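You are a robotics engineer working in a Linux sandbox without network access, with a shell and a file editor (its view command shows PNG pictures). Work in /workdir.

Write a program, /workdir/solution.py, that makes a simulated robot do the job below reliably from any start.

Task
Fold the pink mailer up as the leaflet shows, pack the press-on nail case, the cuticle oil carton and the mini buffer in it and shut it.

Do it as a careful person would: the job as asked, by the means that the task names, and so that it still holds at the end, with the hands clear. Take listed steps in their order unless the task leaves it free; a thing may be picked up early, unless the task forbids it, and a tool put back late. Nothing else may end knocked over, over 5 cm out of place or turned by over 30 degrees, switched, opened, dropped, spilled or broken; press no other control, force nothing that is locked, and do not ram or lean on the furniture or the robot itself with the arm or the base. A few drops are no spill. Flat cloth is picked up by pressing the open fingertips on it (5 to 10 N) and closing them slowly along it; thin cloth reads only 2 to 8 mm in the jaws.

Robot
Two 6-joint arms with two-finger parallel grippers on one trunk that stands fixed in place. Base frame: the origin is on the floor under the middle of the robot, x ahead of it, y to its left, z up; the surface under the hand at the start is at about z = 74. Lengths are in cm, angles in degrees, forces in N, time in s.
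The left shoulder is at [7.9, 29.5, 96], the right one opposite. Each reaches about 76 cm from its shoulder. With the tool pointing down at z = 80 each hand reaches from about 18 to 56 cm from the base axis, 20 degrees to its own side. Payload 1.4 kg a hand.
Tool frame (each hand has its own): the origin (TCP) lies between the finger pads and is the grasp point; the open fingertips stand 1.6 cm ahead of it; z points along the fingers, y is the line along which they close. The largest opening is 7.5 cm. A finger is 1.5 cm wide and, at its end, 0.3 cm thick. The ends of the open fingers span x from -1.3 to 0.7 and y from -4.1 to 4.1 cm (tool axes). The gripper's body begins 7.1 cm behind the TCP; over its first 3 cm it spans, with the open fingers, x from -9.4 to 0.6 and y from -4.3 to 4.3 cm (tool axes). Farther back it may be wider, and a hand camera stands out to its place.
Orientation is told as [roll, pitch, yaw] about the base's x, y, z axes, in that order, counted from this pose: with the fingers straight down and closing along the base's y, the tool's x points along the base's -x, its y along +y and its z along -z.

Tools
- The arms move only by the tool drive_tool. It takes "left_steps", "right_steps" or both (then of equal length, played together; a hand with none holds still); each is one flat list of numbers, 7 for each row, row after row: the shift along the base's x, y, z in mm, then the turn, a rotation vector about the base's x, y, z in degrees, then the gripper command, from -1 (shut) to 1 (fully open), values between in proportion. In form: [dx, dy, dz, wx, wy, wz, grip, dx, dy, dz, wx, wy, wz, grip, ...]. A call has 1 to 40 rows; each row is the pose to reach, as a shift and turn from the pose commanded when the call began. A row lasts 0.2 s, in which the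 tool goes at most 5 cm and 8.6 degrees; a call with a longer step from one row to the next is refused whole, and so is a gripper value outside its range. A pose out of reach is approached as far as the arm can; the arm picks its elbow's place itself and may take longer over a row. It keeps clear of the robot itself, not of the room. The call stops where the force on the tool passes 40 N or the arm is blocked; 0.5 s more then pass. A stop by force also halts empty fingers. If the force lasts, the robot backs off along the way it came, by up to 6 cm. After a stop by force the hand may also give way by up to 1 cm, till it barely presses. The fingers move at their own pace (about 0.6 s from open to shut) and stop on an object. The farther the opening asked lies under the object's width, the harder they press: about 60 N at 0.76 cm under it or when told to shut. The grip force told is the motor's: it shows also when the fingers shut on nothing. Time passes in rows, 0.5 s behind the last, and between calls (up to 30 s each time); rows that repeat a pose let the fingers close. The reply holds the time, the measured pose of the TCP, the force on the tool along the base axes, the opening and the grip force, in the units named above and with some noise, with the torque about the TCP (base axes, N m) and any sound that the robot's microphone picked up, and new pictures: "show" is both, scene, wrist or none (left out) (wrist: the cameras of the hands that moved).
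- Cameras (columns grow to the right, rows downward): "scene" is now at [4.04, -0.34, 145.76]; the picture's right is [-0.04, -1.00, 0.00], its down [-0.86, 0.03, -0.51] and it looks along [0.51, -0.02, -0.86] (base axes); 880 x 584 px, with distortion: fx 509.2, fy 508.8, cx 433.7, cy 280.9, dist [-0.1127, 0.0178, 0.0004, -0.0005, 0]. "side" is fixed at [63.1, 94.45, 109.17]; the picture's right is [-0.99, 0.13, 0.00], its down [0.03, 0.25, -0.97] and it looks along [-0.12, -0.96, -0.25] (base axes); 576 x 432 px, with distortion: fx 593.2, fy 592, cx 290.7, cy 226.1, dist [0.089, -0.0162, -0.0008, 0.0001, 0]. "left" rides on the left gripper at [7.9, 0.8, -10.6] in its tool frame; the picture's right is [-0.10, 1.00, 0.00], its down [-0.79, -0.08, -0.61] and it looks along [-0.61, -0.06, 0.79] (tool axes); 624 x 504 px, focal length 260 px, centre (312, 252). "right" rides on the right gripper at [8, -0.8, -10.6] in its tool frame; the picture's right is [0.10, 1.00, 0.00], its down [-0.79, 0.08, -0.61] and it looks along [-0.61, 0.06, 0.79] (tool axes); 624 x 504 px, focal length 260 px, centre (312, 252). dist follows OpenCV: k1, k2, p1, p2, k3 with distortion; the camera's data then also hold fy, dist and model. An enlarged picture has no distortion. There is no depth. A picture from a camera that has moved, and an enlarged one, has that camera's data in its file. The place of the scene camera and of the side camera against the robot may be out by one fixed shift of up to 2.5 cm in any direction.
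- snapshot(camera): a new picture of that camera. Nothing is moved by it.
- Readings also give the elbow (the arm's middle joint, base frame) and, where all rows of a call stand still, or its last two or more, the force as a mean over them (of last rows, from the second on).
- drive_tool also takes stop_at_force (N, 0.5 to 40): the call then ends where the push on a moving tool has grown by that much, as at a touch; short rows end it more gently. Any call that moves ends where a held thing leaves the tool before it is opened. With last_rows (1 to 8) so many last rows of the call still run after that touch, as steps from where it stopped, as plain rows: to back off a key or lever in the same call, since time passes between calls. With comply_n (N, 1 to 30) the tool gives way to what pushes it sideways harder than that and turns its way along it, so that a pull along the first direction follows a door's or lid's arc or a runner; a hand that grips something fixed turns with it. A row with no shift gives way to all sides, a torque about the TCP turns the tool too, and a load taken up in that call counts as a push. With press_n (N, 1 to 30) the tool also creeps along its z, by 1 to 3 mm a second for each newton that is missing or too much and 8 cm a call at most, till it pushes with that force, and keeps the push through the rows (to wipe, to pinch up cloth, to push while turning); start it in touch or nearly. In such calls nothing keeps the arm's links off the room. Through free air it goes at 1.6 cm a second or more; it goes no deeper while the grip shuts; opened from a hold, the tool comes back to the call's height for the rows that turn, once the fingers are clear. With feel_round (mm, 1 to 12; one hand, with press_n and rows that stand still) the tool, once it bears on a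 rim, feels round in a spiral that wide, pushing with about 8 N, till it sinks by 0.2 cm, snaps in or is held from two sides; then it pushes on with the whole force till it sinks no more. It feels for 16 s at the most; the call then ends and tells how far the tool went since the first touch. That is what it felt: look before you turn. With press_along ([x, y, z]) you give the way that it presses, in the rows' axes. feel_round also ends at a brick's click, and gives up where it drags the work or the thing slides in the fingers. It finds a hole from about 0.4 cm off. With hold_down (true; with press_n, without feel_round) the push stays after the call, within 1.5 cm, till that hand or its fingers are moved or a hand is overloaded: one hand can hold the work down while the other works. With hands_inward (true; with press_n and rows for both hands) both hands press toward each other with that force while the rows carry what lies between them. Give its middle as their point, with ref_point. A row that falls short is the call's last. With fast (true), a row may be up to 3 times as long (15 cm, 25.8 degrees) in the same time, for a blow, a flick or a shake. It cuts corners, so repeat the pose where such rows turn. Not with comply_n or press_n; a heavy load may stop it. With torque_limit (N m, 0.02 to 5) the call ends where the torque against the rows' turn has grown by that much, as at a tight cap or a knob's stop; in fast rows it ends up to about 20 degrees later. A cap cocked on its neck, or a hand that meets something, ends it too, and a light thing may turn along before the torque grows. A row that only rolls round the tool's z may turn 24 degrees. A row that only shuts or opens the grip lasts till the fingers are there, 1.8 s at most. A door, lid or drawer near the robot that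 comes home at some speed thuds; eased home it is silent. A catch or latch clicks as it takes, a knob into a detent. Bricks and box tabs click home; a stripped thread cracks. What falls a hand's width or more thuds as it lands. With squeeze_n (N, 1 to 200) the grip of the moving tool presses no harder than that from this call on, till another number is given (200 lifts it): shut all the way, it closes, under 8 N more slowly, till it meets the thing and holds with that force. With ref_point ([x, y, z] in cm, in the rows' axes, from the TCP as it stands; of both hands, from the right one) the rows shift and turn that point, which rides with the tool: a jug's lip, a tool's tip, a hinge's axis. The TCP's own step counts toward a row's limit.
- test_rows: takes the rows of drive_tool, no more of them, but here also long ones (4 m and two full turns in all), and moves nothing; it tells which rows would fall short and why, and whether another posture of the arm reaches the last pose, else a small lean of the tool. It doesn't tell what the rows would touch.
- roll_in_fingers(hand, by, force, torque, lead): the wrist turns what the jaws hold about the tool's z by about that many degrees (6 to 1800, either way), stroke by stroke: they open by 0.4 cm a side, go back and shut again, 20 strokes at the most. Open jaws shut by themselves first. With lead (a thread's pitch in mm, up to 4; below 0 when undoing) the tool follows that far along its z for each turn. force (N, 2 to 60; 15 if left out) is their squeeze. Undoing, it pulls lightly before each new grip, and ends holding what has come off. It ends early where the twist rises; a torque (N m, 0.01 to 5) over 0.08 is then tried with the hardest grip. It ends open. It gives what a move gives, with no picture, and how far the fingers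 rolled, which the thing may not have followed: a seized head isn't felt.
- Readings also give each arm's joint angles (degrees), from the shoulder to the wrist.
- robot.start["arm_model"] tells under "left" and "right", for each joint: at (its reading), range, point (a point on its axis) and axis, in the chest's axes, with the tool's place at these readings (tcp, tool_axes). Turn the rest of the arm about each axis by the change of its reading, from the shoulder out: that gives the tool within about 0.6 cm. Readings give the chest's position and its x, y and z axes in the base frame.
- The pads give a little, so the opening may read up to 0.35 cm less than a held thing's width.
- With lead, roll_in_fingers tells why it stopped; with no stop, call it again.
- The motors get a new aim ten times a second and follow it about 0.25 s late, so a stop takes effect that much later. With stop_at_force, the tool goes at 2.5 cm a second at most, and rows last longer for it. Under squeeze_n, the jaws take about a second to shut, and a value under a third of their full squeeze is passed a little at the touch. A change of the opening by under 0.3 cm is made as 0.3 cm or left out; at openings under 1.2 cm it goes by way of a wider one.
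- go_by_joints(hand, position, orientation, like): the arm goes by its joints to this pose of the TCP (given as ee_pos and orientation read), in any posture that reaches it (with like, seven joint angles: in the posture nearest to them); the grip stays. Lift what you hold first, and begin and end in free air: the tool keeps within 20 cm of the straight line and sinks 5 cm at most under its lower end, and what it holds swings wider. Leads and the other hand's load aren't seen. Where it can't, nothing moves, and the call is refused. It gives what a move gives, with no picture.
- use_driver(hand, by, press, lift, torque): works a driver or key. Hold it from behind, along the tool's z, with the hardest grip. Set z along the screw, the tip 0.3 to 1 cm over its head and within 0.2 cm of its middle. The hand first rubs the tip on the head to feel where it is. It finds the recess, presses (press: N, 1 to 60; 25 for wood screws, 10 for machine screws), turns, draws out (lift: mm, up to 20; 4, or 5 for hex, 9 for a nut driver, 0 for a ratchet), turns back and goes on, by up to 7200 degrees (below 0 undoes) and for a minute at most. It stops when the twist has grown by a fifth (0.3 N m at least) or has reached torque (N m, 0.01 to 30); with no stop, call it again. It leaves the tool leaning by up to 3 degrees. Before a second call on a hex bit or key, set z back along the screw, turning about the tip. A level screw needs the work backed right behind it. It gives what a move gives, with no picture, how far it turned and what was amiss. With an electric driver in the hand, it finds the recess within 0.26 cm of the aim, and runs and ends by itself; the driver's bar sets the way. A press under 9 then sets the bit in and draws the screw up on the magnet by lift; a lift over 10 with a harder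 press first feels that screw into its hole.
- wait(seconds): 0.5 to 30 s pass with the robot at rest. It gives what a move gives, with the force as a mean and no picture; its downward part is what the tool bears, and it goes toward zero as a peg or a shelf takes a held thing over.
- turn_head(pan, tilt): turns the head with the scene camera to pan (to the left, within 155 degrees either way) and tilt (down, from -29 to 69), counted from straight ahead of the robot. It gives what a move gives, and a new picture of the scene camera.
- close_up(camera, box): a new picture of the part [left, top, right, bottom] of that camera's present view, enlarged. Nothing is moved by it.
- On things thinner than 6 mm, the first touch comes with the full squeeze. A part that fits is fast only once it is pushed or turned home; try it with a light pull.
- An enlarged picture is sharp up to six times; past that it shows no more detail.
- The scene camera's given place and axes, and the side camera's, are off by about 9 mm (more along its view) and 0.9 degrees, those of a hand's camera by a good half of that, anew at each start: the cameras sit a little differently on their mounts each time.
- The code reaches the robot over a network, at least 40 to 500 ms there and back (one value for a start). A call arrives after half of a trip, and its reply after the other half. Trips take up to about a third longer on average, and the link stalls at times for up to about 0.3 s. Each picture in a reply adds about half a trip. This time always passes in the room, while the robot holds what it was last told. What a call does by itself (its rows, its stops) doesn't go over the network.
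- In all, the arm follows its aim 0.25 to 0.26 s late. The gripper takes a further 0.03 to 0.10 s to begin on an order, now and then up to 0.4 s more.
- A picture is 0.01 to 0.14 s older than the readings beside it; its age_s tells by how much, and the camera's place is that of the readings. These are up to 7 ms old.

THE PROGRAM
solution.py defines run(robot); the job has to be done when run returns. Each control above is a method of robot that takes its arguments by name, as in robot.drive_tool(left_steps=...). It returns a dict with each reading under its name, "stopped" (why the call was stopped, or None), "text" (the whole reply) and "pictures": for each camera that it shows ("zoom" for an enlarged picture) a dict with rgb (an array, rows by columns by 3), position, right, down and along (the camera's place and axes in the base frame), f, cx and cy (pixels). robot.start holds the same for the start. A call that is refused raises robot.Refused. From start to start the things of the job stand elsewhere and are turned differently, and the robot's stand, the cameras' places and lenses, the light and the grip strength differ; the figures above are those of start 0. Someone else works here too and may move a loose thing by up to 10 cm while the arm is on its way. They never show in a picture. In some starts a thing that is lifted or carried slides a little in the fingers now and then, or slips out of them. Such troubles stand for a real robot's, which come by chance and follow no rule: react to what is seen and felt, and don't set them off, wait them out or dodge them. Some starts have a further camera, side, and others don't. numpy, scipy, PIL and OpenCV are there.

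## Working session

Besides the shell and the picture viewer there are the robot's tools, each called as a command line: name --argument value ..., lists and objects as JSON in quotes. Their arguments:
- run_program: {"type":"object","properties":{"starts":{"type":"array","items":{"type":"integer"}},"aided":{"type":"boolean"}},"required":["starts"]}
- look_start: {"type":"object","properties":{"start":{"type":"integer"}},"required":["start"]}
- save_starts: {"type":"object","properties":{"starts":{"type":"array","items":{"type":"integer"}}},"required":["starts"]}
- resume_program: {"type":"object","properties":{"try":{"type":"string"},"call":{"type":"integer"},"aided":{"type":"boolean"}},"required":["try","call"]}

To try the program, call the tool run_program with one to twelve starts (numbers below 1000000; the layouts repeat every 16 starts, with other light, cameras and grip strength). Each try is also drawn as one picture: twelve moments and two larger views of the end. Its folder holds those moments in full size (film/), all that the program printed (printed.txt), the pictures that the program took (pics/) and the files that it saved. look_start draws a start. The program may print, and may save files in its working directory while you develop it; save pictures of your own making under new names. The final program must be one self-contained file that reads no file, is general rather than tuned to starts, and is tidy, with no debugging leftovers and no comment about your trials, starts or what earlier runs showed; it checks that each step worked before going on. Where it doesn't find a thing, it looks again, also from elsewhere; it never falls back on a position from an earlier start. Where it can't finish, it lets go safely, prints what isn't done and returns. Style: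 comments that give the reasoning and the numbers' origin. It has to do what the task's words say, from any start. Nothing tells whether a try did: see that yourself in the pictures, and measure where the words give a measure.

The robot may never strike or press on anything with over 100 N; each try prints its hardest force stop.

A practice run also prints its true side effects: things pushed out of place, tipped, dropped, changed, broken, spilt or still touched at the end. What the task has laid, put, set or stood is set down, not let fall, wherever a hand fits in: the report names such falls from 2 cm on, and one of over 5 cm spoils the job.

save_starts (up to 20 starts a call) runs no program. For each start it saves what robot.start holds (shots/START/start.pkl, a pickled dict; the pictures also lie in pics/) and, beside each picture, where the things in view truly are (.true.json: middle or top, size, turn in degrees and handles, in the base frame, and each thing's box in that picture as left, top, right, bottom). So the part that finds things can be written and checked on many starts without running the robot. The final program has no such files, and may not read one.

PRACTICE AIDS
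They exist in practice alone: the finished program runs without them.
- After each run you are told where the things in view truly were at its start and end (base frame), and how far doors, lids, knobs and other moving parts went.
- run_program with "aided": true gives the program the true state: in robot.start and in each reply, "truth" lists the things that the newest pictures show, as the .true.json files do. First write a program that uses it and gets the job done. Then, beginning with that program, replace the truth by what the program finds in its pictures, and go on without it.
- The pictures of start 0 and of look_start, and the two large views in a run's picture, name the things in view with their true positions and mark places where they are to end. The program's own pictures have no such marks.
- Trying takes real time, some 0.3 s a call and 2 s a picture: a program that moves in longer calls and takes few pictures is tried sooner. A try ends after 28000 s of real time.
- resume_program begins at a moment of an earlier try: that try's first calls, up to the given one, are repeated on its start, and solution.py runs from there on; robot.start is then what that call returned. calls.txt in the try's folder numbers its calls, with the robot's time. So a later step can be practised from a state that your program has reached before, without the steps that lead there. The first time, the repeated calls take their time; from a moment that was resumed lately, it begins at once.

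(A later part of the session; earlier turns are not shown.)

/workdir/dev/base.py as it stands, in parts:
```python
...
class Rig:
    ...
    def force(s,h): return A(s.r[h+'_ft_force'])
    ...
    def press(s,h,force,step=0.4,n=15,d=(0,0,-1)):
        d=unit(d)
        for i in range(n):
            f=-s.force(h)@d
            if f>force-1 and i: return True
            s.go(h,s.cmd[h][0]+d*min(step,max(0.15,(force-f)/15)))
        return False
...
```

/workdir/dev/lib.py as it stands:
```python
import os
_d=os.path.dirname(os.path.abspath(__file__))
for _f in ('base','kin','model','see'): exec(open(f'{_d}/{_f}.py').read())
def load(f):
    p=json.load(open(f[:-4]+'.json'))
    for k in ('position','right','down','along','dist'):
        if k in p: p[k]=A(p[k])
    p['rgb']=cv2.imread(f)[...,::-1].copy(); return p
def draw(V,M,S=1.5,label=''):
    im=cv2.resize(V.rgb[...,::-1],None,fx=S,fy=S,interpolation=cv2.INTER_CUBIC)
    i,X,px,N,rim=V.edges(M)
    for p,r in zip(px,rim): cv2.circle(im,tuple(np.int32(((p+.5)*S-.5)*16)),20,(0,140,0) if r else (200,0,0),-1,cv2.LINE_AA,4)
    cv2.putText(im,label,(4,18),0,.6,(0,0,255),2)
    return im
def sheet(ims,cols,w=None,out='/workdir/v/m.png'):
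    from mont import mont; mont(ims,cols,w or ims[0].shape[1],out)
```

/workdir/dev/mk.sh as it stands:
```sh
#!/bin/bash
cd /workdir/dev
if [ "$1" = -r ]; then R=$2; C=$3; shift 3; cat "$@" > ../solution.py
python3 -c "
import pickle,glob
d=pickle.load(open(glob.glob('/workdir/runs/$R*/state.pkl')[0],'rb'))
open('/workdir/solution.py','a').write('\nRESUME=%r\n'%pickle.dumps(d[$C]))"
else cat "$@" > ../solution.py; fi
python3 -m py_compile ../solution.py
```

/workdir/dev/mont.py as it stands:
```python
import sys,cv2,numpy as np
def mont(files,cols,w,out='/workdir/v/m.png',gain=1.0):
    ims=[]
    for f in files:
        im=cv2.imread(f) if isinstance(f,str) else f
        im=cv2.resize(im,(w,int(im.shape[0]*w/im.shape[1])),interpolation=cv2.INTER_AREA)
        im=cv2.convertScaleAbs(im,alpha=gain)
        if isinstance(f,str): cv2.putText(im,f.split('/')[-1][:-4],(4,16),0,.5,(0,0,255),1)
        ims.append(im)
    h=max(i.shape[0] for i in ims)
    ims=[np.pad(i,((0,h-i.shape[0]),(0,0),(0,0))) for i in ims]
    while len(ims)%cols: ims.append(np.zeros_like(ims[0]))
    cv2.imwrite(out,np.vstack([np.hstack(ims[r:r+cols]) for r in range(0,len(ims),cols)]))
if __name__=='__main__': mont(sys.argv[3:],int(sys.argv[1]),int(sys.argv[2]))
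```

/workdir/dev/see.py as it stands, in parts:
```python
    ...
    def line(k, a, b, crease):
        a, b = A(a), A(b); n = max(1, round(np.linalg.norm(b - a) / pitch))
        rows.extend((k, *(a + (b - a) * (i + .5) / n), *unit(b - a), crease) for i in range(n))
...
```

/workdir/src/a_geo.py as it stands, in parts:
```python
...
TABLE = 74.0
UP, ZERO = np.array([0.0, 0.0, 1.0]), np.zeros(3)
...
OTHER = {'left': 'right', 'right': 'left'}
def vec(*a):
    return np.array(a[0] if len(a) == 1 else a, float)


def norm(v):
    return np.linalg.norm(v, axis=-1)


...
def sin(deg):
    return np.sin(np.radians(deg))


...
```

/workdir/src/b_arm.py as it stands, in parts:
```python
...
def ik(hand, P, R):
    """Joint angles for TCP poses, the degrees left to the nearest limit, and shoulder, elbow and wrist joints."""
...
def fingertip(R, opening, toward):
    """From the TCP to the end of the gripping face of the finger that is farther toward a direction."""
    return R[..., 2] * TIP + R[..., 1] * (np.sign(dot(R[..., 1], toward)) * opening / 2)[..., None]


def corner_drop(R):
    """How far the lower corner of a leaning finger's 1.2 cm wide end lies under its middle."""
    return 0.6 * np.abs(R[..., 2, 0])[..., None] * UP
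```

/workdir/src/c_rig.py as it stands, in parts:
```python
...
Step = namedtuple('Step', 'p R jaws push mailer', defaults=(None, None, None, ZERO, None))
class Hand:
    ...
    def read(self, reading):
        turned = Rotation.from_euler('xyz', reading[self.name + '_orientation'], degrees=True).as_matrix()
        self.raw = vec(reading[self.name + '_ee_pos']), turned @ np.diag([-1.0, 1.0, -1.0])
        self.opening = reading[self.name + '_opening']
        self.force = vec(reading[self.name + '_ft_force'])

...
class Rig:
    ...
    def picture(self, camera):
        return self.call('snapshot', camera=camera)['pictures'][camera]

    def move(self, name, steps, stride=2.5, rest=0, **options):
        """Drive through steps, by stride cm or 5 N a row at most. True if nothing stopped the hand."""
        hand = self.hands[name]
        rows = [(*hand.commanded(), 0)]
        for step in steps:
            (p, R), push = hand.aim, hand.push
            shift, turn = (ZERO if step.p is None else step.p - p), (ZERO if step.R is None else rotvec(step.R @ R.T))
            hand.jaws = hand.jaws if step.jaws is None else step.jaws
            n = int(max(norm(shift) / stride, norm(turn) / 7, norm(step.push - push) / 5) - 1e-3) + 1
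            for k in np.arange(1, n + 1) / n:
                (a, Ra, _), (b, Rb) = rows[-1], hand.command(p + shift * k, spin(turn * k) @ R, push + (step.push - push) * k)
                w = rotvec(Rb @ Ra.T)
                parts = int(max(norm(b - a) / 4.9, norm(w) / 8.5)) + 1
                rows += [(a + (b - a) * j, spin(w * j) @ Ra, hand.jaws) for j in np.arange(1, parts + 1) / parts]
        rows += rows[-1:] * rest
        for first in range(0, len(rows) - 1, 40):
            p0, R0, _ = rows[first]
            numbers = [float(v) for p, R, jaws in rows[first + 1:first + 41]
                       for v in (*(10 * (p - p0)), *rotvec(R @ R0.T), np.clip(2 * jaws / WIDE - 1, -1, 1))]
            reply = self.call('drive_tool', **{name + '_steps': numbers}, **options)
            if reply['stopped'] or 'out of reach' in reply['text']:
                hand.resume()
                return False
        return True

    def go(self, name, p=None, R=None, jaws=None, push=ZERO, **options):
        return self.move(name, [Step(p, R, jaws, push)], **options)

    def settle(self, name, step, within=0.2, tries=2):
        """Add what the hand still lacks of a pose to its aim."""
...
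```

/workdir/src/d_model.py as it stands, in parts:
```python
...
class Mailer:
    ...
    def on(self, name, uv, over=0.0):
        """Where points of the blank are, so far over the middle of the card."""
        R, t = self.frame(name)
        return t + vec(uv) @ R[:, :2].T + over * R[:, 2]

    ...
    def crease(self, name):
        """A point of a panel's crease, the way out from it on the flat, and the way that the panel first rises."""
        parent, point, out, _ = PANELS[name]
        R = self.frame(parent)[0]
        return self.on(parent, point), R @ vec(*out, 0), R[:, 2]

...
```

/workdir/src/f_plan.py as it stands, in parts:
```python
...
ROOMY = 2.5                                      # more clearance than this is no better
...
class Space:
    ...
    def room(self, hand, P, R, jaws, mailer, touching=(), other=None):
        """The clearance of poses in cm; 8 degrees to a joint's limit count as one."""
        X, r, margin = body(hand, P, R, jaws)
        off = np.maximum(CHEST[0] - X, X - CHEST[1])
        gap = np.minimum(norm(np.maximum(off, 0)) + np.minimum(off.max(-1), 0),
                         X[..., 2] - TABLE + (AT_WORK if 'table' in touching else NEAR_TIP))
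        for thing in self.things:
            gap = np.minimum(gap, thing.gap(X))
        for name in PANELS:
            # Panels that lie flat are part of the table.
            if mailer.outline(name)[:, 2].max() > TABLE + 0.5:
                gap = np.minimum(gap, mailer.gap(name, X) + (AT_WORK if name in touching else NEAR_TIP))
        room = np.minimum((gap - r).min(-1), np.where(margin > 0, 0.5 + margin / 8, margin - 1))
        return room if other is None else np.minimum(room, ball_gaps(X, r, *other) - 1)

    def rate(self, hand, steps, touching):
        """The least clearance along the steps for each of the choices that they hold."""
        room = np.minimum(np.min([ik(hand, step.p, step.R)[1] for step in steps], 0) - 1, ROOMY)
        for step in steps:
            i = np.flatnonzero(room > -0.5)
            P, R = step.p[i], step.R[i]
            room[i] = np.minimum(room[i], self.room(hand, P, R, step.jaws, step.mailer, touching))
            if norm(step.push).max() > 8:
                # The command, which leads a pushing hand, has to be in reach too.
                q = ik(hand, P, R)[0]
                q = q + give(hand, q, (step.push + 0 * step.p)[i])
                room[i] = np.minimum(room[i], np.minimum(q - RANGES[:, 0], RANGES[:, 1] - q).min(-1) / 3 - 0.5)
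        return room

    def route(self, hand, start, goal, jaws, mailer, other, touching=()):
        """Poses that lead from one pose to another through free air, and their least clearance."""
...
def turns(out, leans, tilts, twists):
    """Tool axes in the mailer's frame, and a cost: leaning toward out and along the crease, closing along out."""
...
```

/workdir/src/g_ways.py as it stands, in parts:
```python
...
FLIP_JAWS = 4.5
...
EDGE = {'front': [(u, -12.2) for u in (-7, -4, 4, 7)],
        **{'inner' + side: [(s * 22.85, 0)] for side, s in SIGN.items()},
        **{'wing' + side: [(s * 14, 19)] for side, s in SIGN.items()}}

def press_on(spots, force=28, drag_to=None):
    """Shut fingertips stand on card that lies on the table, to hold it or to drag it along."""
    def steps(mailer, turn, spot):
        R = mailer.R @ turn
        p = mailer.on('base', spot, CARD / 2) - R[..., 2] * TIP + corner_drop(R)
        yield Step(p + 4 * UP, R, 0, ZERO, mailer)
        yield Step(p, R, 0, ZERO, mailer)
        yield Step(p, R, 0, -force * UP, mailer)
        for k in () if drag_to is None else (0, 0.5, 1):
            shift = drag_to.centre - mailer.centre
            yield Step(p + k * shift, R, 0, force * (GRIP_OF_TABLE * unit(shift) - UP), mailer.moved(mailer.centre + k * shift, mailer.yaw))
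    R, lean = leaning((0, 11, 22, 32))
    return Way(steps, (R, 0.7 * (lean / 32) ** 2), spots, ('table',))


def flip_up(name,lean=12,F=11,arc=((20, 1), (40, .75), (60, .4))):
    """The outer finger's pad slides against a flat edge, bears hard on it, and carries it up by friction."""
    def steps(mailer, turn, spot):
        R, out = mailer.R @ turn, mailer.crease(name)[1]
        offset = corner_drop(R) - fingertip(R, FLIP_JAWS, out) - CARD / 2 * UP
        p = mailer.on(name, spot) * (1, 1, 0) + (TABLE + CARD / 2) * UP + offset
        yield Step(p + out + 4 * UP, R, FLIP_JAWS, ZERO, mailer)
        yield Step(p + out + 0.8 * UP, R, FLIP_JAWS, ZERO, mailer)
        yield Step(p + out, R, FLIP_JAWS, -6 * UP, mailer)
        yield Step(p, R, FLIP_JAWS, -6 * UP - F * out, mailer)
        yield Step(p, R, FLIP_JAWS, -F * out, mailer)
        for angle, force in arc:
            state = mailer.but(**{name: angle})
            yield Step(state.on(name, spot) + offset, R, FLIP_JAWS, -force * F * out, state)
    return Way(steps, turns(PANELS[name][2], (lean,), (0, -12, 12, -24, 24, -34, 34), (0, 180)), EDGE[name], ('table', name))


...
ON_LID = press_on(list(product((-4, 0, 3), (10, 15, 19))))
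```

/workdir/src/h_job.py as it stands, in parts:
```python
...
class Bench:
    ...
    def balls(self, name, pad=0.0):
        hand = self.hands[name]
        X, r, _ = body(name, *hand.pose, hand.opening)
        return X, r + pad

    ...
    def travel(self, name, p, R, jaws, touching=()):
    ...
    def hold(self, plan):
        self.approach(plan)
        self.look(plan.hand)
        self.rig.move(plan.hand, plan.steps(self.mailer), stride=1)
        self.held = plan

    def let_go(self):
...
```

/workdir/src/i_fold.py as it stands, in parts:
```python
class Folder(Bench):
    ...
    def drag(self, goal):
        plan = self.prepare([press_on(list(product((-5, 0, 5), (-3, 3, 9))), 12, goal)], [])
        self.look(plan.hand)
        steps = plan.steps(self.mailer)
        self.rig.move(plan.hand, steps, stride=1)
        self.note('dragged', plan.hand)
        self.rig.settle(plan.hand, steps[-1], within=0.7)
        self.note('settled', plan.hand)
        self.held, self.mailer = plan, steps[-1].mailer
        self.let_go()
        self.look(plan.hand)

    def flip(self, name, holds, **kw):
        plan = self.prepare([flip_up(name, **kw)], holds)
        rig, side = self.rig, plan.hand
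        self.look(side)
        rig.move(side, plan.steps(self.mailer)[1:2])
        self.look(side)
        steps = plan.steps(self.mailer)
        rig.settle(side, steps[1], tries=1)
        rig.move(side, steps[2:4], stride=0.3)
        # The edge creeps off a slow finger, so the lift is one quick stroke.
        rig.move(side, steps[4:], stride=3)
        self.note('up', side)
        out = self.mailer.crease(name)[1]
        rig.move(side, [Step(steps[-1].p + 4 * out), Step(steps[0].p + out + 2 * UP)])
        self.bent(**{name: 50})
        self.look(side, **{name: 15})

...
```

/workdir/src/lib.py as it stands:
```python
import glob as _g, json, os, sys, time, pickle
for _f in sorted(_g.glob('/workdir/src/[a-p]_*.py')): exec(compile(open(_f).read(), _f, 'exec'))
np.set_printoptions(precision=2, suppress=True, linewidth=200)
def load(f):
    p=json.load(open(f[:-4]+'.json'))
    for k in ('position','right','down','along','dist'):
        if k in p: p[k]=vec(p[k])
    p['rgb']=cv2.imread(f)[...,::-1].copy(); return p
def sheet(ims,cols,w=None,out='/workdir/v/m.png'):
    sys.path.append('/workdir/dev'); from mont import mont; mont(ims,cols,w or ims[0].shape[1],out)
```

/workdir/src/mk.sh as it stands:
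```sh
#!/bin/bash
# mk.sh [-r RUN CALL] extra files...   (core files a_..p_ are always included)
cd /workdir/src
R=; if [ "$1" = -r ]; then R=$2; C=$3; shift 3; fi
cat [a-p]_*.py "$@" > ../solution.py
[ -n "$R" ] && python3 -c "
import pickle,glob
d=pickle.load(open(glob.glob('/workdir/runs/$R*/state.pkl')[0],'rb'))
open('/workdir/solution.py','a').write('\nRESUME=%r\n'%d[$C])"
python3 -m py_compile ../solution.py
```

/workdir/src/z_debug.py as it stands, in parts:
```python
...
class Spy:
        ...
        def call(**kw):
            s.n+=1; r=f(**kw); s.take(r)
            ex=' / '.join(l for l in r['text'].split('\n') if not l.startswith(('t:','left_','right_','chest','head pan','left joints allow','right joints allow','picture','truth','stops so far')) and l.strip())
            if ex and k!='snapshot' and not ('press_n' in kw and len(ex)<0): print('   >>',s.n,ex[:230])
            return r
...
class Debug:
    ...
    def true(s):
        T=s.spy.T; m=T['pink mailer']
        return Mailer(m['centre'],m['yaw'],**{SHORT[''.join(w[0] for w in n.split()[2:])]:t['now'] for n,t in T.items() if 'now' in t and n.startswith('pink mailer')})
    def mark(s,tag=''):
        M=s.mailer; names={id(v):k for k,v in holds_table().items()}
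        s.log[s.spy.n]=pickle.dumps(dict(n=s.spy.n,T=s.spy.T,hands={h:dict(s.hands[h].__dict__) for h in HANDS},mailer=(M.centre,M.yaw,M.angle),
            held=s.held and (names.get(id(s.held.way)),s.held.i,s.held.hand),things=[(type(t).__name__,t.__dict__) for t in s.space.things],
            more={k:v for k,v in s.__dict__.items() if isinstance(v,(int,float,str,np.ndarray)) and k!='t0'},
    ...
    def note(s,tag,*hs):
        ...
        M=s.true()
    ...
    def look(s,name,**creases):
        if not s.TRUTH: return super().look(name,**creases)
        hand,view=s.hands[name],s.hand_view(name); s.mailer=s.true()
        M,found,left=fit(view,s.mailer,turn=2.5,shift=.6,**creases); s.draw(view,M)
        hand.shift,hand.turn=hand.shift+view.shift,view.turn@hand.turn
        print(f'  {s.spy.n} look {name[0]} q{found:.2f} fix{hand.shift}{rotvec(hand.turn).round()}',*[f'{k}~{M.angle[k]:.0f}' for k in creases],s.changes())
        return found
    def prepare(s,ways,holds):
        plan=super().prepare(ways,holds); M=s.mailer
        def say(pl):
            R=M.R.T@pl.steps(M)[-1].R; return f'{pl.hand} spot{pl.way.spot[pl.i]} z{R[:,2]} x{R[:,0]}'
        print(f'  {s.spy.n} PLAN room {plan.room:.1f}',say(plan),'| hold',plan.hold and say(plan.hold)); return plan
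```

resume_program --try "045_start3" --call 4 --aided true

```text
start 3: the program ran to its end; ended at 242 s after 91 calls; force stops 2, the hardest at 43 N; side effects: nail mailer is still touched; picture: runs/046_start3/film.png
truly, at the start (base frame, cm): pink mailer middle [39.0, -27.4, 74.1], turned -127.0 degrees; press-on nail case middle [49.9, 13.0, 75.2], turned -179.0 degrees; pink mailer inside top [39.3, -27.7, 74.3], turned -127.0 degrees; cuticle oil carton middle [49.8, 20.2, 75.2], turned -179.0 degrees; mini buffer middle [49.7, 25.8, 75.2], turned -179.0 degrees; pink mailer left front ear middle [39.2, -12.4, 74.1], turned to -0.0 degrees (shut 90.0, open 0.0); pink mailer front wall middle [31.8, -21.9, 74.1], turned to 0.0 degrees (shut 90.0, open 0.0); pink mailer left outer wall middle [46.8, -17.1, 74.1], turned to -0.0 degrees (shut 90.0, open 0.0); pink mailer left wall top middle [49.0, -14.3, 74.1], turned to 0.0 degrees (shut 90.0, open 0.0); pink mailer right front ear middle [24.5, -31.6, 74.1], turned to -0.0 degrees (shut 90.0, open 0.0); pink mailer left inner wall middle [51.0, -11.6, 74.1], turned to 0.0 degrees (shut 90.0, open 0.0); pink mailer right outer wall middle [31.1, -37.8, 74.1], turned to -0.0 degrees (shut 90.0, open 0.0); pink mailer left back ear middle [53.4, -23.2, 74.1], turned to 0.0 degrees (shut 90.0, open 0.0); pink mailer back wall middle [46.2, -32.9, 74.1], turned to -0.0 degrees (shut 90.0, open 0.0); pink mailer right wall top middle [29.0, -40.5, 74.1], turned to 0.0 degrees (shut 90.0, open 0.0); pink mailer right inner wall middle [26.9, -43.3, 74.1], turned to 0.0 degrees (shut 90.0, open 0.0)
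truly, at the end (base frame, cm): pink mailer middle [36.0, -10.6, 74.1], turned -112.0 degrees; press-on nail case middle [50.8, 15.8, 75.2], turned 179.0 degrees; pink mailer inside top [36.3, -10.8, 74.3], turned -112.0 degrees; cuticle oil carton middle [50.9, 23.0, 75.2], turned 179.0 degrees; mini buffer middle [51.0, 28.6, 75.2], turned 179.0 degrees; pink mailer right outer wall middle [31.0, -22.7, 74.2], turned to 0.0 degrees (shut 90.0, open 0.0); pink mailer right back ear middle [39.6, -25.2, 74.2], turned to 0.0 degrees (shut 90.0, open 0.0); pink mailer right wall top middle [29.7, -25.9, 74.2], turned to -0.0 degrees (shut 90.0, open 0.0); pink mailer left front ear middle [32.3, 4.0, 74.2], turned to 0.0 degrees (shut 90.0, open 0.0); pink mailer front wall middle [27.6, -7.2, 74.2], turned to 1.0 degrees (shut 90.0, open 0.0); pink mailer back wall middle [44.3, -14.1, 74.2], turned to 0.0 degrees (shut 90.0, open 0.0); pink mailer right front ear middle [23.1, -18.5, 74.2], turned to 0.0 degrees (shut 90.0, open 0.0); pink mailer right inner wall middle [28.4, -29.1, 74.2], turned to 0.0 degrees (shut 90.0, open 0.0); pink mailer right lid wing middle [48.5, -27.7, 74.2], turned to 0.1 degrees (shut 90.0, open 0.0); pink mailer left outer wall middle [40.9, 1.4, 74.2], turned to 0.0 degrees (shut 90.0, open 0.0); pink mailer lid middle [52.6, -17.4, 74.2], turned to -0.0 degrees (shut 90.0, open 0.0)
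truly, parts that move: pink mailer left front ear turns from 90 (shut) to 0 (open) degrees: -0 at the start, -0 to -0 on the way, 0 at the end; pink mailer front wall turns from 90 (shut) to 0 (open) degrees: 0 at the start, 0 to 1 on the way, 1 at the end; pink mailer left outer wall turns from 90 (shut) to 0 (open) degrees: -0 at the start, -0 to -0 on the way, 0 at the end; pink mailer left wall top turns from 90 (shut) to 0 (open) degrees: 0 at the start, 0 to 0.1 on the way, 0 at the end; pink mailer right front ear turns from 90 (shut) to 0 (open) degrees: -0 at the start, -0 to -0 on the way, 0 at the end; pink mailer left inner wall turns from 90 (shut) to 0 (open) degrees: 0 at the start, 0 to 0 on the way, -0 at the end; pink mailer right outer wall turns from 90 (shut) to 0 (open) degrees: -0 at the start, -0 to 0.1 on the way, 0 at the end; pink mailer left back ear turns from 90 (shut) to 0 (open) degrees: 0 at the start, 0 to 0.1 on the way, 0 at the end
[ 0. -3. -2.] [ 38.2 -13.8]-117 
   >> 34 stopped in row 11 (left hand): the force on the tool passed its limit at 41 N (the readings are from after the stop); the commanded pose is now the measured one
  35 PLAN room 2.5 right spot[14.9  8.3] z[ 0.  0. -1.] x[-0. -1.  0.] | hold left spot[-4. 10.] z[ 0.4  0.4 -0.8] x[-0.8  0.5 -0.1]
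  36 look r q0.94 fix[ 0.  -0.   0.2][-0. -6. -0.] [ 38.5 -14. ]-117 
  38 look r q0.94 fix[-0.   0.2  0.2][ 0. -7.  0.] [ 38.5 -14. ]-117 
  42 up [ 39.7 -11.9]-115  r[10.6  9.3  3.4] o4.48 F[ 0. -0. -4.]
  44 look r q0.90 fix[-0.1  0.1  0.1][ 0. -7. -1.] bearR~1 [ 39.7 -11.9]-115 
== MARK 44 flip (116s)
  49 look l q0.83 fix[-0.2 -0.1 -0.1][-1. -2. -4.] [ 35.  -11.4]-109 
   >> 51 stopped in row 7 (left hand): the force on the tool passed its limit at 43 N (the readings are from after the stop); the commanded pose is now the measured one
  52 PLAN room 2.5 right spot[22.9  0. ] z[ 0.  0. -1.] x[-0. -1.  0.] | hold left spot[ 0. -3.] z[ 0.  0. -1.] x[ 0.9 -0.5  0. ]
  53 look r q0.91 fix[ 0.  -0.1 -0.3][ 0. -7. -1.] [ 35.  -11.5]-109 
  55 look r q0.90 fix[ 0.  -0.2 -0.3][ 0. -7. -1.] [ 35.  -11.5]-109 
  59 up [ 35.3 -10.7]-109  r[16.6  0.   6.1] o4.48 F[ 1. -0. -3.]
  61 look r q0.92 fix[ 0.2  0.  -0.4][ 1. -7. -1.] innerR~-1 [ 35.3 -10.7]-109 
== MARK 61 flip (179s)
   >> 64 left hand out of reach, approached as far as the arm can: row 11 (row 11: joint 4 at its end (1 is at the shoulder); short by 0.6 cm and 4.0 degrees)
  67 look l q0.96 fix[ 0.1 -0.4 -0.4][-2. -3. -3.] [ 35.3 -10.7]-109 
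  69 PLAN room 1.8 right spot[14.9 -8.3] z[ 0.1 -0.2 -1. ] x[-0.  -1.   0.2] | hold left spot[-7.  0.] z[ 0.  0. -1.] x[-0. -1.  0.]
  70 look r q0.87 fix[ 0.   0.6 -0.6][ 3. -6. -1.] [ 35.3 -10.7]-109 
  72 look r q0.80 fix[-0.1  0.7 -0.6][ 3. -6. -1.] [ 35.3 -10.7]-109 
  76 up [ 35.3 -10.7]-109  r[ 7.5 -8.1  5.4] o4.48 F[ 1.  0. -3.]
  78 look r q0.93 fix[ 0.   0.7 -0.4][ 3. -6. -1.] fearR~4 [ 35.3 -10.7]-109 
== MARK 78 flip (236s)
  83 look r q0.91 fix[-0.3  0.8 -0.1][ 3. -6. -1.] [ 35.3 -10.7]-109 
  86 PLAN room 2.5 left spot[ -7.  -12.2] z[ 0.   0.1 -1. ] x[-1.  0.  0.] | hold right spot[7. 3.] z[ 0.  0. -1.] x[ 0.5 -0.9  0. ]
  87 look l q0.89 fix[ 0.2 -0.5  0.1][-2. -1. -4.] [ 35.3 -10.7]-109 
  89 look l q0.83 fix[ 0.2 -0.5  0.2][-1. -1. -4.] [ 35.3 -10.7]-109 
  93 up [ 36.  -10.6]-112  l[-6.1 -5.3  5. ] o4.48 F[-3. -5.  0.]
  95 look l q0.89 fix[ 0.2 -0.6 -0.1][-1. -1. -3.] front~3 [ 36.  -10.6]-112 
== MARK 95 flip (298s)
```

```bash
cd /workdir/runs/046_start3; head -22 printed.txt | cut -c1-250; cd /workdir; python3 dev/mont.py 4 390 runs/046_start3/fit0{53,55,70,72,87,89,95}.jpg $(ls runs/046_start3/pics/*scene.png | tail -1)
```

```text
  5 PLAN room 2.5 right spot[-5. -3.] z[ 0.  0. -1.] x[1. 0. 0.] | hold None
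  6 look r q0.96 fix[-0.1  0.4  0.3][ 3. -5.  0.] [ 39.  -27.4]-127 
  8 dragged [ 37.7 -15.3]-125  r[-7.7 -5.2  1. ] o0.0 F[11.  5. 15.]
  11 settled [ 37.7 -15.3]-125  r[-7.8 -5.3  0.9] o0.0 F[ 1.  5. 24.]
  13 look r q0.96 fix[-0.7  0.9 -0.3][ 4. -5. -0.] [ 37.7 -15.2]-125 
== MARK 13 dragged (28s)
  18 look l q0.86 fix[-0.6 -0.3  0.3][ 0. -2. -2.] [ 37.7 -15.2]-125 
   >> 19 stopped in row 11 (left hand): the arm was blocked (hand on something outside); the commanded pose is now the measured one
  20 PLAN room 2.5 right spot[14. 19.] z[-0.2 -0.  -1. ] x[-0. -1.  0.] | hold left spot[ 0. 10.] z[-0.   0.5 -0.8] x[-0.9  0.4  0.3]
  21 look r q0.96 fix[ 0.1 -0.4  0.5][-0. -5. -0.] [ 37.7 -15.2]-125 
  23 look r q0.93 fix[-0.  -0.3  0.6][-0. -5.  1.] [ 37.7 -15.2]-125 
  27 up [ 37.8 -14.2]-118  r[10.5 19.3  4.8] o4.48 F[ 1.  0. -2.]
  29 look r q0.95 fix[-0.  -0.5  0.6][-1. -6.  0.] wingR~-2 [ 37.8 -14.2]-118 
== MARK 29 flip (72s)
  33 look l q0.86 fix[-0.5 -0.4  0.4][ 0. -3. -2.] [ 38.2 -13.8]-117 
   >> 34 stopped in row 11 (left hand): the force on the tool passed its limit at 41 N (the readings are from after the stop); the commanded pose is now the measured one
  35 PLAN room 2.5 right spot[14.9  8.3] z[ 0.  0. -1.] x[-0. -1.  0.] | hold left spot[-4. 10.] z[ 0.4  0.4 -0.8] x[-0.8  0.5 -0.1]
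  36 look r q0.94 fix[ 0.  -0.   0.2][-0. -6. -0.] [ 38.5 -14. ]-117 
  38 look r q0.94 fix[-0.   0.2  0.2][ 0. -7.  0.] [ 38.5 -14. ]-117 
  42 up [ 39.7 -11.9]-115  r[10.6  9.3  3.4] o4.48 F[ 0. -0. -4.]
  44 look r q0.90 fix[-0.1  0.1  0.1][ 0. -7. -1.] bearR~1 [ 39.7 -11.9]-115 
== MARK 44 flip (116s)
```

View /workdir/v/m.png

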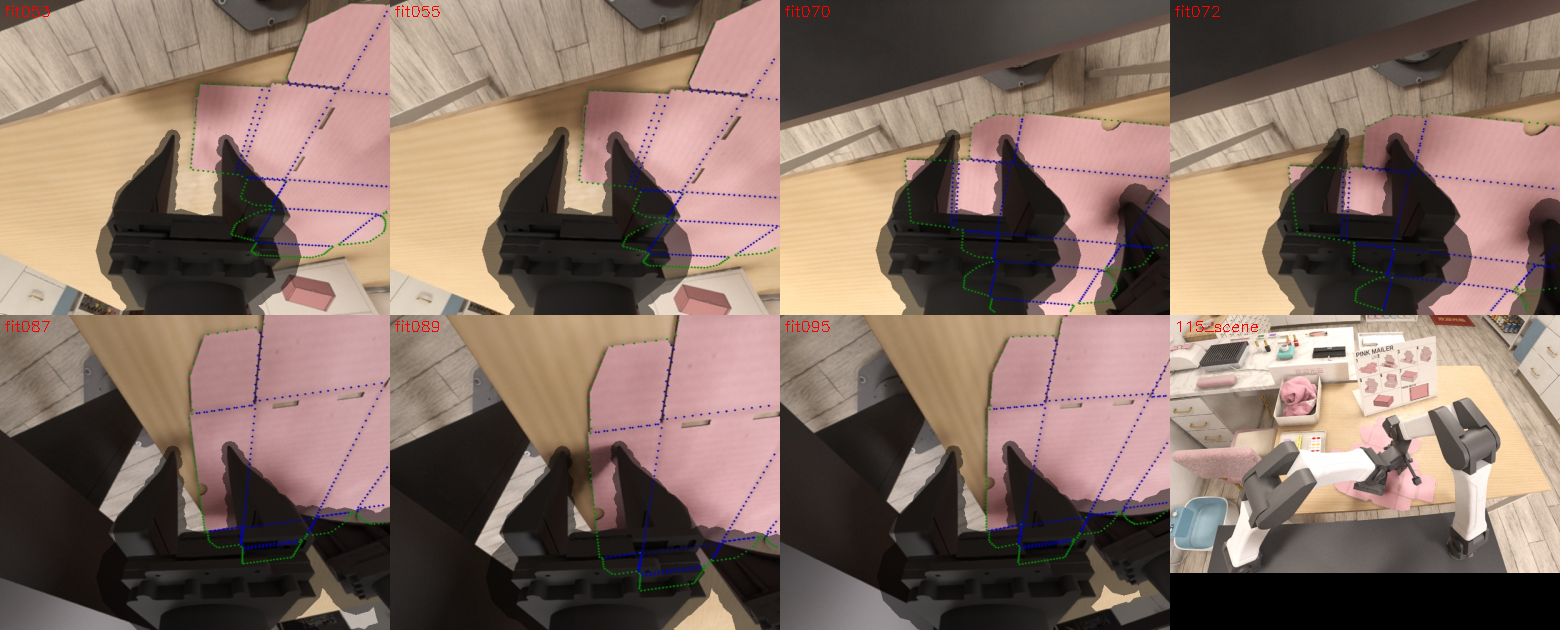

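```bash
cd /workdir/src
python3 - <<'EOF'
s=open('f_plan.py').read()
s=s.replace("np.where(margin > 0, 0.5 + margin / 8, margin - 1))","margin / 6 - 0.5)")
s=s.replace("8 degrees to a joint's limit count as one.","6 degrees to a joint's limit count as one.")
s=s.replace("room = np.minimum(np.min([ik(hand, step.p, step.R)[1] for step in steps], 0) - 1, ROOMY)","room = np.minimum(np.min([ik(hand, step.p, step.R)[1] for step in steps], 0) / 6 - 0.5, ROOMY)")
open('f_plan.py','w').write(s)
s=open('c_rig.py').read()
s=s.replace('''        """Drive through steps, by stride cm or 5 N a row at most. True if nothing stopped the hand."""''','''        """Drive through steps, by stride cm a row at most; 3.5 N of push are a centimetre. True if nothing stopped the hand."""''')
s=s.replace("n = int(max(norm(shift) / stride, norm(turn) / 7, norm(step.push - push) / 5) - 1e-3) + 1","n = int(max(norm(shift + (step.push - push) / 3.5) / stride, norm(turn) / 7) - 1e-3) + 1")
open('c_rig.py','w').write(s)
s=open('g_ways.py').read()
s=s.replace("def press_on(spots, force=28,","def press_on(spots, force=22,")
s=s.replace('''        yield Step(p, R, 0, ZERO, mailer)
        yield Step(p, R, 0, -force * UP, mailer)
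        for k''','''        yield Step(p + UP, R, 0, ZERO, mailer)
        yield Step(p, R, 0, -force * UP, mailer)
        for k''')
s=s.replace("def flip_up(name,lean=12,","def flip_up(name,lean=12,FLIP_JAWS=4.5,")
open('g_ways.py','w').write(s)
s=open('h_job.py').read()
s=s.replace('''        self.rig.move(plan.hand, plan.steps(self.mailer), stride=1)
        self.held = plan
''','''        self.touch_down(plan.hand, *plan.steps(self.mailer)[1:3])
        self.held = plan

    def touch_down(self, name, over, pressing):
        """Meet the table at 2 cm a second, for a faster touch is a blow, and then press."""
        self.rig.move(name, [over])
        return (self.rig.move(name, [pressing._replace(push=-6 * UP)], stride=0.4)
                and self.rig.move(name, [pressing], stride=0.8))
''')
open('h_job.py','w').write(s)
s=open('i_fold.py').read()
s=s.replace("        self.rig.move(plan.hand, steps, stride=1)\n","        self.touch_down(plan.hand, *steps[1:3])\n        self.rig.move(plan.hand, steps[3:], stride=1.5)\n")
s=s.replace("""        self.rig.settle(plan.hand, steps[-1], within=0.7)
        self.note('settled', plan.hand)
""","")
s=s.replace("rig.move(side, steps[2:4], stride=0.3)","rig.move(side, steps[2:4], stride=0.4)")
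s=s.replace("self.note('up', side)","self.note('up', side, OTHER[side])")
open('i_fold.py','w').write(s)
s=open('z_debug.py').read()
s=s.replace("        print(f'  {s.spy.n} look","        if creases or found<.6: print(f'  {s.spy.n} look")
s=s.replace("    def prepare(s,","""    def travel(s,name,p,R,jaws,touching=()):
        room=s.space.route(name,s.hands[name].aim,(p,R),max(jaws,s.hands[name].opening),s.mailer,s.balls(OTHER[name]),touching)[1]
        if room<0.8: print(f'  {s.spy.n} route {name} room {room:.1f}')
        return super().travel(name,p,R,jaws,touching)
    def prepare(s,""")
open('z_debug.py','w').write(s)
EOF
cat > x1.py <<'EOF'
class Job(Debug,Folder): pass
for n,sp in (('bearR',(14.95,8.3)),('fearR',(14.95,-8.3)),('fearL',(-14.95,-8.3)),('bearL',(-14.95,8.3))): EDGE[n]=[sp]
MID=press_on(list(product((-3,0,3),(-2,0,2))))
def run(robot):
    j=Job(robot)
    j.flip('wingR',[ON_LID],lean=12); j.mark('flip')
    j.flip('bearR',[ON_LID],lean=9,FLIP_JAWS=0); j.mark('flip')
    j.flip('innerR',[MID],lean=12); j.mark('flip')
    j.flip('fearR',[MID],lean=7,FLIP_JAWS=7.5); j.mark('flip')
    j.flip('front',[MID],lean=12); j.mark('flip')
EOF
./mk.sh -r 046 13 z_debug.py x1.py
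```

```text
(no output)
```

resume_program --try "046_start3" --call 13 --aided true

```text
start 3: the program ran to its end; ended at 234 s after 83 calls; force stops 0; side effects: nail mailer is still touched; picture: runs/047_start3/film.png
truly, at the start (base frame, cm): pink mailer middle [39.0, -27.4, 74.1], turned -127.0 degrees; press-on nail case middle [49.9, 13.0, 75.2], turned -179.0 degrees; pink mailer inside top [39.3, -27.7, 74.3], turned -127.0 degrees; cuticle oil carton middle [49.8, 20.2, 75.2], turned -179.0 degrees; mini buffer middle [49.7, 25.8, 75.2], turned -179.0 degrees; pink mailer left front ear middle [39.2, -12.4, 74.1], turned to -0.0 degrees (shut 90.0, open 0.0); pink mailer front wall middle [31.8, -21.9, 74.1], turned to 0.0 degrees (shut 90.0, open 0.0); pink mailer left outer wall middle [46.8, -17.1, 74.1], turned to -0.0 degrees (shut 90.0, open 0.0); pink mailer left wall top middle [49.0, -14.3, 74.1], turned to 0.0 degrees (shut 90.0, open 0.0); pink mailer right front ear middle [24.5, -31.6, 74.1], turned to -0.0 degrees (shut 90.0, open 0.0); pink mailer left inner wall middle [51.0, -11.6, 74.1], turned to 0.0 degrees (shut 90.0, open 0.0); pink mailer right outer wall middle [31.1, -37.8, 74.1], turned to -0.0 degrees (shut 90.0, open 0.0); pink mailer left back ear middle [53.4, -23.2, 74.1], turned to 0.0 degrees (shut 90.0, open 0.0); pink mailer back wall middle [46.2, -32.9, 74.1], turned to -0.0 degrees (shut 90.0, open 0.0); pink mailer right wall top middle [29.0, -40.5, 74.1], turned to 0.0 degrees (shut 90.0, open 0.0); pink mailer right inner wall middle [26.9, -43.3, 74.1], turned to 0.0 degrees (shut 90.0, open 0.0)
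truly, at the end (base frame, cm): pink mailer middle [37.2, -13.4, 74.1], turned -123.0 degrees; press-on nail case middle [50.0, 13.3, 75.2], turned -179.0 degrees; pink mailer inside top [37.6, -13.7, 74.3], turned -123.0 degrees; cuticle oil carton middle [49.9, 20.5, 75.2], turned -179.0 degrees; mini buffer middle [49.9, 26.1, 75.2], turned -179.0 degrees; pink mailer back wall middle [44.8, -18.4, 74.2], turned to 0.0 degrees (shut 90.0, open 0.0); pink mailer left front ear middle [36.5, 1.6, 74.2], turned to 0.0 degrees (shut 90.0, open 0.0); pink mailer right back ear middle [38.2, -28.1, 75.6], turned to 32.9 degrees (shut 90.0, open 0.0); pink mailer right outer wall middle [30.1, -24.3, 74.2], turned to 0.0 degrees (shut 90.0, open 0.0); pink mailer front wall middle [29.7, -8.5, 74.2], turned to -0.0 degrees (shut 90.0, open 0.0); pink mailer right wall top middle [28.2, -27.2, 74.2], turned to 5.8 degrees (shut 90.0, open 0.0); pink mailer right front ear middle [23.3, -18.3, 75.4], turned to 29.6 degrees (shut 90.0, open 0.0); pink mailer lid middle [52.2, -23.3, 74.2], turned to -0.0 degrees (shut 90.0, open 0.0); pink mailer left outer wall middle [44.4, -2.6, 74.2], turned to 0.0 degrees (shut 90.0, open 0.0); pink mailer left back ear middle [51.4, -8.2, 74.2], turned to 0.2 degrees (shut 90.0, open 0.0); pink mailer right inner wall middle [26.3, -30.0, 75.1], turned to 9.8 degrees (shut 90.0, open 0.0)
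truly, parts that move: pink mailer left front ear turns from 90 (shut) to 0 (open) degrees: -0 at the start, -0 to -0 on the way, 0 at the end; pink mailer front wall turns from 90 (shut) to 0 (open) degrees: 0 at the start, 0 to 0.1 on the way, -0 at the end; pink mailer left outer wall turns from 90 (shut) to 0 (open) degrees: -0 at the start, -0 to -0 on the way, 0 at the end; pink mailer left wall top turns from 90 (shut) to 0 (open) degrees: 0 at the start, 0 to 0 on the way, -0 at the end; pink mailer right front ear turns from 90 (shut) to 0 (open) degrees: -0 at the start, -0 to 63.1 on the way, 29.6 at the end; pink mailer left inner wall turns from 90 (shut) to 0 (open) degrees: 0 at the start, 0 to 0 on the way, -0 at the end; pink mailer right outer wall turns from 90 (shut) to 0 (open) degrees: -0 at the start, -0 to 0.1 on the way, 0 at the end; pink mailer left back ear turns from 90 (shut) to 0 (open) degrees: 0 at the start, 0 to 0.2 on the way, 0.2 at the end
  22 PLAN room 2.5 right spot[14. 19.] z[-0.2 -0.  -1. ] x[-0. -1.  0.] | hold left spot[-4. 10.] z[-0.   0.5 -0.8] x[1. 0. 0.]
  29 up [ 38.  -15.6]-124  r[ 7.3 19.   5.1] o4.48 F[ 0.  1. -3.] l[-4.1  8.6 -1.1] o0.0 F[-3. -9. 27.]
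  31 look r q0.94 fix[-0.2 -0.3  0.6][-1. -6. -0.] wingR~-3 [ 38.  -15.6]-124 
== MARK 31 flip (54s)
  32 PLAN room 2.4 right spot[14.9  8.3] z[-0.2  0.  -1. ] x[-0. -1.  0.] | hold left spot[-4. 10.] z[-0.   0.5 -0.8] x[1. 0. 0.]
  39 up [ 38.  -15.6]-124 bearR=72 r[11.6  8.9  5.4] o0.0 F[ 3. -1. -0.] l[-4.1  8.6 -1.1] o0.0 F[-2. -9. 27.]
  41 look r q0.93 fix[-0.1 -0.1  0.4][-1. -7. -0.] bearR~35 [ 38.  -15.6]-124 bearR=33
== MARK 41 flip (80s)
  50 PLAN room 2.5 right spot[22.9  0. ] z[-0.2 -0.2 -1. ] x[ 0.  -1.   0.2] | hold left spot[-3.  0.] z[ 0.1  0.1 -1. ] x[-0.9  0.5 -0. ]
  57 up [ 37.  -13.5]-122 topR=23 innerR=30 r[18.3  0.9  5.7] o4.52 F[5. 1. 0.] l[-3.6 -0.6 -0.2] o0.0 F[-0. -1. 26.]
  59 look r q0.90 fix[ 0.3 -0.7 -0.5][-1. -7.  0.] innerR~10 [ 37.  -13.5]-122 topR=6 innerR=10
== MARK 59 flip (145s)
  68 PLAN room 2.1 right spot[14.9 -8.3] z[-0.1 -0.2 -1. ] x[ 0.  -1.   0.2] | hold left spot[-3. -2.] z[ 0.2 -0.  -1. ] x[ 0.9 -0.5  0.2]
  75 up [ 37.1 -13.4]-123 fearR=63 r[ 8.4 -7.5  5.7] o7.49 F[ 4.  3. -1.] l[-3.2 -2.6 -0. ] o0.0 F[-2. -3. 26.]
  77 look r q0.84 fix[ 0.2  0.6 -0. ][ 2. -6. -1.] fearR~32 [ 37.1 -13.4]-123 fearR=30
== MARK 77 flip (200s)
  87 PLAN room 2.5 left spot[ -7.  -12.2] z[-0.   0.2 -1. ] x[-1.  0.  0.] | hold right spot[3. 2.] z[-0.  -0.2 -1. ] x[ 0.5 -0.9  0.2]
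  94 up [ 37.2 -13.4]-123  l[-5.8 -3.3  7.2] o4.48 F[-2. -6. -0.] r[2.8 2.7 0.4] o0.0 F[ 2. -0. 29.]
  96 look l q0.87 fix[-0.1 -0.8  0.2][-0. -1. -2.] front~2 [ 37.2 -13.4]-123 
== MARK 96 flip (259s)
```

```bash
cd /workdir/src
cat > x2.py <<'EOF'
class Job(Debug,Folder): pass
MID=press_on(list(product((-3,0,3),(-2,0,2))))
def trial(j,name,side,turn,spot,jaws,F,down,slow):
    rig=j.rig; H=j.hands[side]; M=j.mailer; R=M.R@turn; out=M.crease(name)[1]
    off=corner_drop(R)-fingertip(R,jaws,out); e=M.on(name,spot)*(1,1,0)+TABLE*UP; p=e+off; line=[]
    def say(tag):
        q,Q=H.pose; t=q+fingertip(Q,jaws,out)-corner_drop(Q)-e
        line.append(f"{tag}:{t@out:.2f},{t[2]:.2f} L{np.degrees(np.arcsin(-Q[:,2]@out)):.0f} F{H.force@out:.0f},{H.force[2]:.0f} w{j.true().angle[name]:.0f}")
    rig.go(side,p+out+3*UP,R,jaws); rig.go(side,p+out+.8*UP); j.look(side); rig.settle(side,Step(p+out+.8*UP,R),tries=1)
    rig.move(side,[Step(p+out,R,push=-down*UP)],stride=.4); say('dn')
    rig.move(side,[Step(p,R,push=-down*UP-F*out)],stride=.4,show='wrist'); say('in')
    if slow:
        for z in (0,.4,.8,1.2):
            rig.go(side,p+z*UP,push=-F*out,show='wrist'); say(z)
    rig.move(side,[Step(p+4*k*UP-1.2*k*k*out,push=-F*out*(1-.5*k*k)) for k in (1/3,2/3,1)],stride=4,show='wrist'); say('up')
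    rig.go(side,p+4*UP+2*out,show='wrist'); say('end'); print(' | '.join(line))
    return j.true().angle[name]
def run(robot):
    j=Job(robot)
    def T(lean): return turns((0,-1),(lean,),(0,),(180,))[0][0]
    print(T(12)[:,0])
    for jaws,lean,F,down,slow in ((4.5,12,11,6,1),(7.5,7,14,8,1),(0,9,12,6,0),(7.5,7,14,8,0)):
        if trial(j,'front','left',T(lean),vec(-7,-12.2),jaws,F,down,slow)>8: break
EOF
./mk.sh -r 047 96 z_debug.py x2.py; python3 -c "
from lib import *
print(turns((0,-1),(12,),(0,),(180,))[0][0])"
```

```text
[[-1.    0.    0.  ]
 [ 0.    0.98  0.21]
 [ 0.    0.21 -0.98]]
```

resume_program --try "047_start3" --call 96 --aided true

```text
start 3: the program ran to its end; ended at 290 s after 39 calls; force stops 0; side effects: nail mailer is still touched; picture: runs/048_start3/film.png
truly, at the start (base frame, cm): pink mailer middle [39.0, -27.4, 74.1], turned -127.0 degrees; press-on nail case middle [49.9, 13.0, 75.2], turned -179.0 degrees; pink mailer inside top [39.3, -27.7, 74.3], turned -127.0 degrees; cuticle oil carton middle [49.8, 20.2, 75.2], turned -179.0 degrees; mini buffer middle [49.7, 25.8, 75.2], turned -179.0 degrees; pink mailer left front ear middle [39.2, -12.4, 74.1], turned to -0.0 degrees (shut 90.0, open 0.0); pink mailer front wall middle [31.8, -21.9, 74.1], turned to 0.0 degrees (shut 90.0, open 0.0); pink mailer left outer wall middle [46.8, -17.1, 74.1], turned to -0.0 degrees (shut 90.0, open 0.0); pink mailer left wall top middle [49.0, -14.3, 74.1], turned to 0.0 degrees (shut 90.0, open 0.0); pink mailer right front ear middle [24.5, -31.6, 74.1], turned to -0.0 degrees (shut 90.0, open 0.0); pink mailer left inner wall middle [51.0, -11.6, 74.1], turned to 0.0 degrees (shut 90.0, open 0.0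); pink mailer right outer wall middle [31.1, -37.8, 74.1], turned to -0.0 degrees (shut 90.0, open 0.0); pink mailer left back ear middle [53.4, -23.2, 74.1], turned to 0.0 degrees (shut 90.0, open 0.0); pink mailer back wall middle [46.2, -32.9, 74.1], turned to -0.0 degrees (shut 90.0, open 0.0); pink mailer right wall top middle [29.0, -40.5, 74.1], turned to 0.0 degrees (shut 90.0, open 0.0); pink mailer right inner wall middle [26.9, -43.3, 74.1], turned to 0.0 degrees (shut 90.0, open 0.0)
truly, at the end (base frame, cm): pink mailer middle [38.0, -13.6, 74.1], turned -127.0 degrees; press-on nail case middle [50.0, 13.3, 75.2], turned -179.0 degrees; pink mailer inside top [38.4, -13.9, 74.3], turned -127.0 degrees; cuticle oil carton middle [49.9, 20.5, 75.2], turned -179.0 degrees; mini buffer middle [49.9, 26.1, 75.2], turned -179.0 degrees; pink mailer back wall middle [45.3, -19.1, 74.1], turned to 0.0 degrees (shut 90.0, open 0.0); pink mailer left front ear middle [38.1, 1.4, 74.2], turned to 0.0 degrees (shut 90.0, open 0.0); pink mailer front wall middle [30.8, -8.2, 74.2], turned to 0.0 degrees (shut 90.0, open 0.0); pink mailer right outer wall middle [30.3, -24.1, 74.2], turned to 0.0 degrees (shut 90.0, open 0.0); pink mailer right back ear middle [38.2, -28.3, 75.6], turned to 32.8 degrees (shut 90.0, open 0.0); pink mailer left outer wall middle [45.8, -3.2, 74.2], turned to 0.0 degrees (shut 90.0, open 0.0); pink mailer right wall top middle [28.2, -26.9, 74.2], turned to 5.8 degrees (shut 90.0, open 0.0); pink mailer right front ear middle [23.9, -17.7, 75.4], turned to 29.5 degrees (shut 90.0, open 0.0); pink mailer left wall top middle [47.9, -0.4, 74.2], turned to -0.0 degrees (shut 90.0, open 0.0); pink mailer lid middle [52.4, -24.4, 74.1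], turned to -0.0 degrees (shut 90.0, open 0.0); pink mailer left back ear middle [52.4, -9.3, 74.2], turned to 0.2 degrees (shut 90.0, open 0.0)
truly, parts that move: pink mailer left front ear turns from 90 (shut) to 0 (open) degrees: -0 at the start, -0 to -0 on the way, 0 at the end; pink mailer front wall turns from 90 (shut) to 0 (open) degrees: 0 at the start, 0 to 3.2 on the way, 0 at the end; pink mailer left outer wall turns from 90 (shut) to 0 (open) degrees: -0 at the start, -0 to -0 on the way, 0 at the end; pink mailer left wall top turns from 90 (shut) to 0 (open) degrees: 0 at the start, 0 to 0 on the way, -0 at the end; pink mailer right front ear turns from 90 (shut) to 0 (open) degrees: -0 at the start, -0 to 63.1 on the way, 29.5 at the end; pink mailer left inner wall turns from 90 (shut) to 0 (open) degrees: 0 at the start, 0 to 0 on the way, -0 at the end; pink mailer right outer wall turns from 90 (shut) to 0 (open) degrees: -0 at the start, -0 to 0.1 on the way, 0 at the end; pink mailer left back ear turns from 90 (shut) to 0 (open) degrees: 0 at the start, 0 to 0.2 on the way, 0.2 at the end
[-1.  0.  0.]
dn:1.10,0.29 L12 F-1,14 w-0 | in:-0.42,0.36 L13 F16,8 w0 | 0:-0.73,0.50 L13 F15,2 w1 | 0.4:-0.95,0.62 L14 F9,-3 w1 | 0.8:-0.96,0.67 L14 F10,-4 w1 | 1.2:-0.97,0.90 L13 F8,-6 w3 | up:-5.37,5.90 L20 F0,-3 w-0 | end:1.60,3.44 L13 F-5,-3 w-0
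dn:0.71,0.28 L8 F5,11 w-0 | in:-1.09,0.32 L8 F17,7 w-0 | 0:-1.19,0.41 L9 F17,2 w-0 | 0.4:-1.23,0.49 L9 F9,-4 w0 | 0.8:-1.24,0.51 L9 F8,-6 w0 | 1.2:-1.30,0.69 L9 F9,-6 w2 | up:-5.11,4.72 L14 F-2,-4 w0 | end:1.45,3.41 L8 F-7,-3 w0
dn:1.39,0.17 L9 F1,12 w0 | in:-0.45,0.26 L10 F19,6 w0 | up:-5.95,6.30 L19 F-1,-2 w0 | end:1.80,3.58 L10 F-5,-2 w0
dn:1.31,0.23 L7 F4,14 w0 | in:-1.01,0.30 L8 F20,8 w-0 | up:-5.07,4.57 L14 F-3,-3 w0 | end:1.22,3.36 L8 F-6,-3 w0
```

```bash
cd /workdir/src
cat > x2.py <<'EOF'
class Job(Debug,Folder): pass
MID=press_on(list(product((-3,0,3),(-2,0,2))))
def trial(j,name,side,turn,spot,jaws,F,down,tag):
    rig=j.rig; H=j.hands[side]; M=j.mailer; R=M.R@turn; out=M.crease(name)[1]
    off=corner_drop(R)-fingertip(R,jaws,out); e=M.on(name,spot)*(1,1,0)+TABLE*UP; p=e+off; line=[str(tag)]
    def say(tag):
        q,Q=H.pose; t=q+fingertip(Q,jaws,out)-corner_drop(Q)-e
        line.append(f"{tag}:{t@out:.1f},{t[2]:.2f} F{H.force@out:.0f},{H.force[2]:.0f} e{6.3*sin(j.true().angle[name]):.2f}")
    rig.move(side,[Step(p+out+2*UP,R,jaws),Step(p+out+.8*UP)],rest=2); j.look(side)
    rig.move(side,[Step(p+out,R,push=-down*UP),Step(p,R,push=-down*UP-F*out)],stride=.4); say('in')
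    for z in (1.2,1.8):
        rig.go(side,p+z*UP,push=-F*out,stride=5,show='wrist'); say(z)
    rig.call('wait',seconds=2); rig.picture(side); say('2s')
    rig.go(side,p+2*UP+1*out); print(' | '.join(line))
    return j.true().angle[name]
def run(robot):
    j=Job(robot)
    def T(lean,tilt): return turns((0,-1),(lean,),(tilt,),(180,))[0][0]
    for c in ((4.5,12,0,4),(4.5,12,0,7),(4.5,12,0,11),(4.5,25,0,7),(7.5,6,0,7),(0,3,0,7),(0,18,0,7),(4.5,12,20,7)):
        trial(j,'front','left',T(*c[1:3]),vec(-5,-12.2),c[0],c[3],4,c)
EOF
./mk.sh -r 047 96 z_debug.py x2.py
```

```text
(no output)
```

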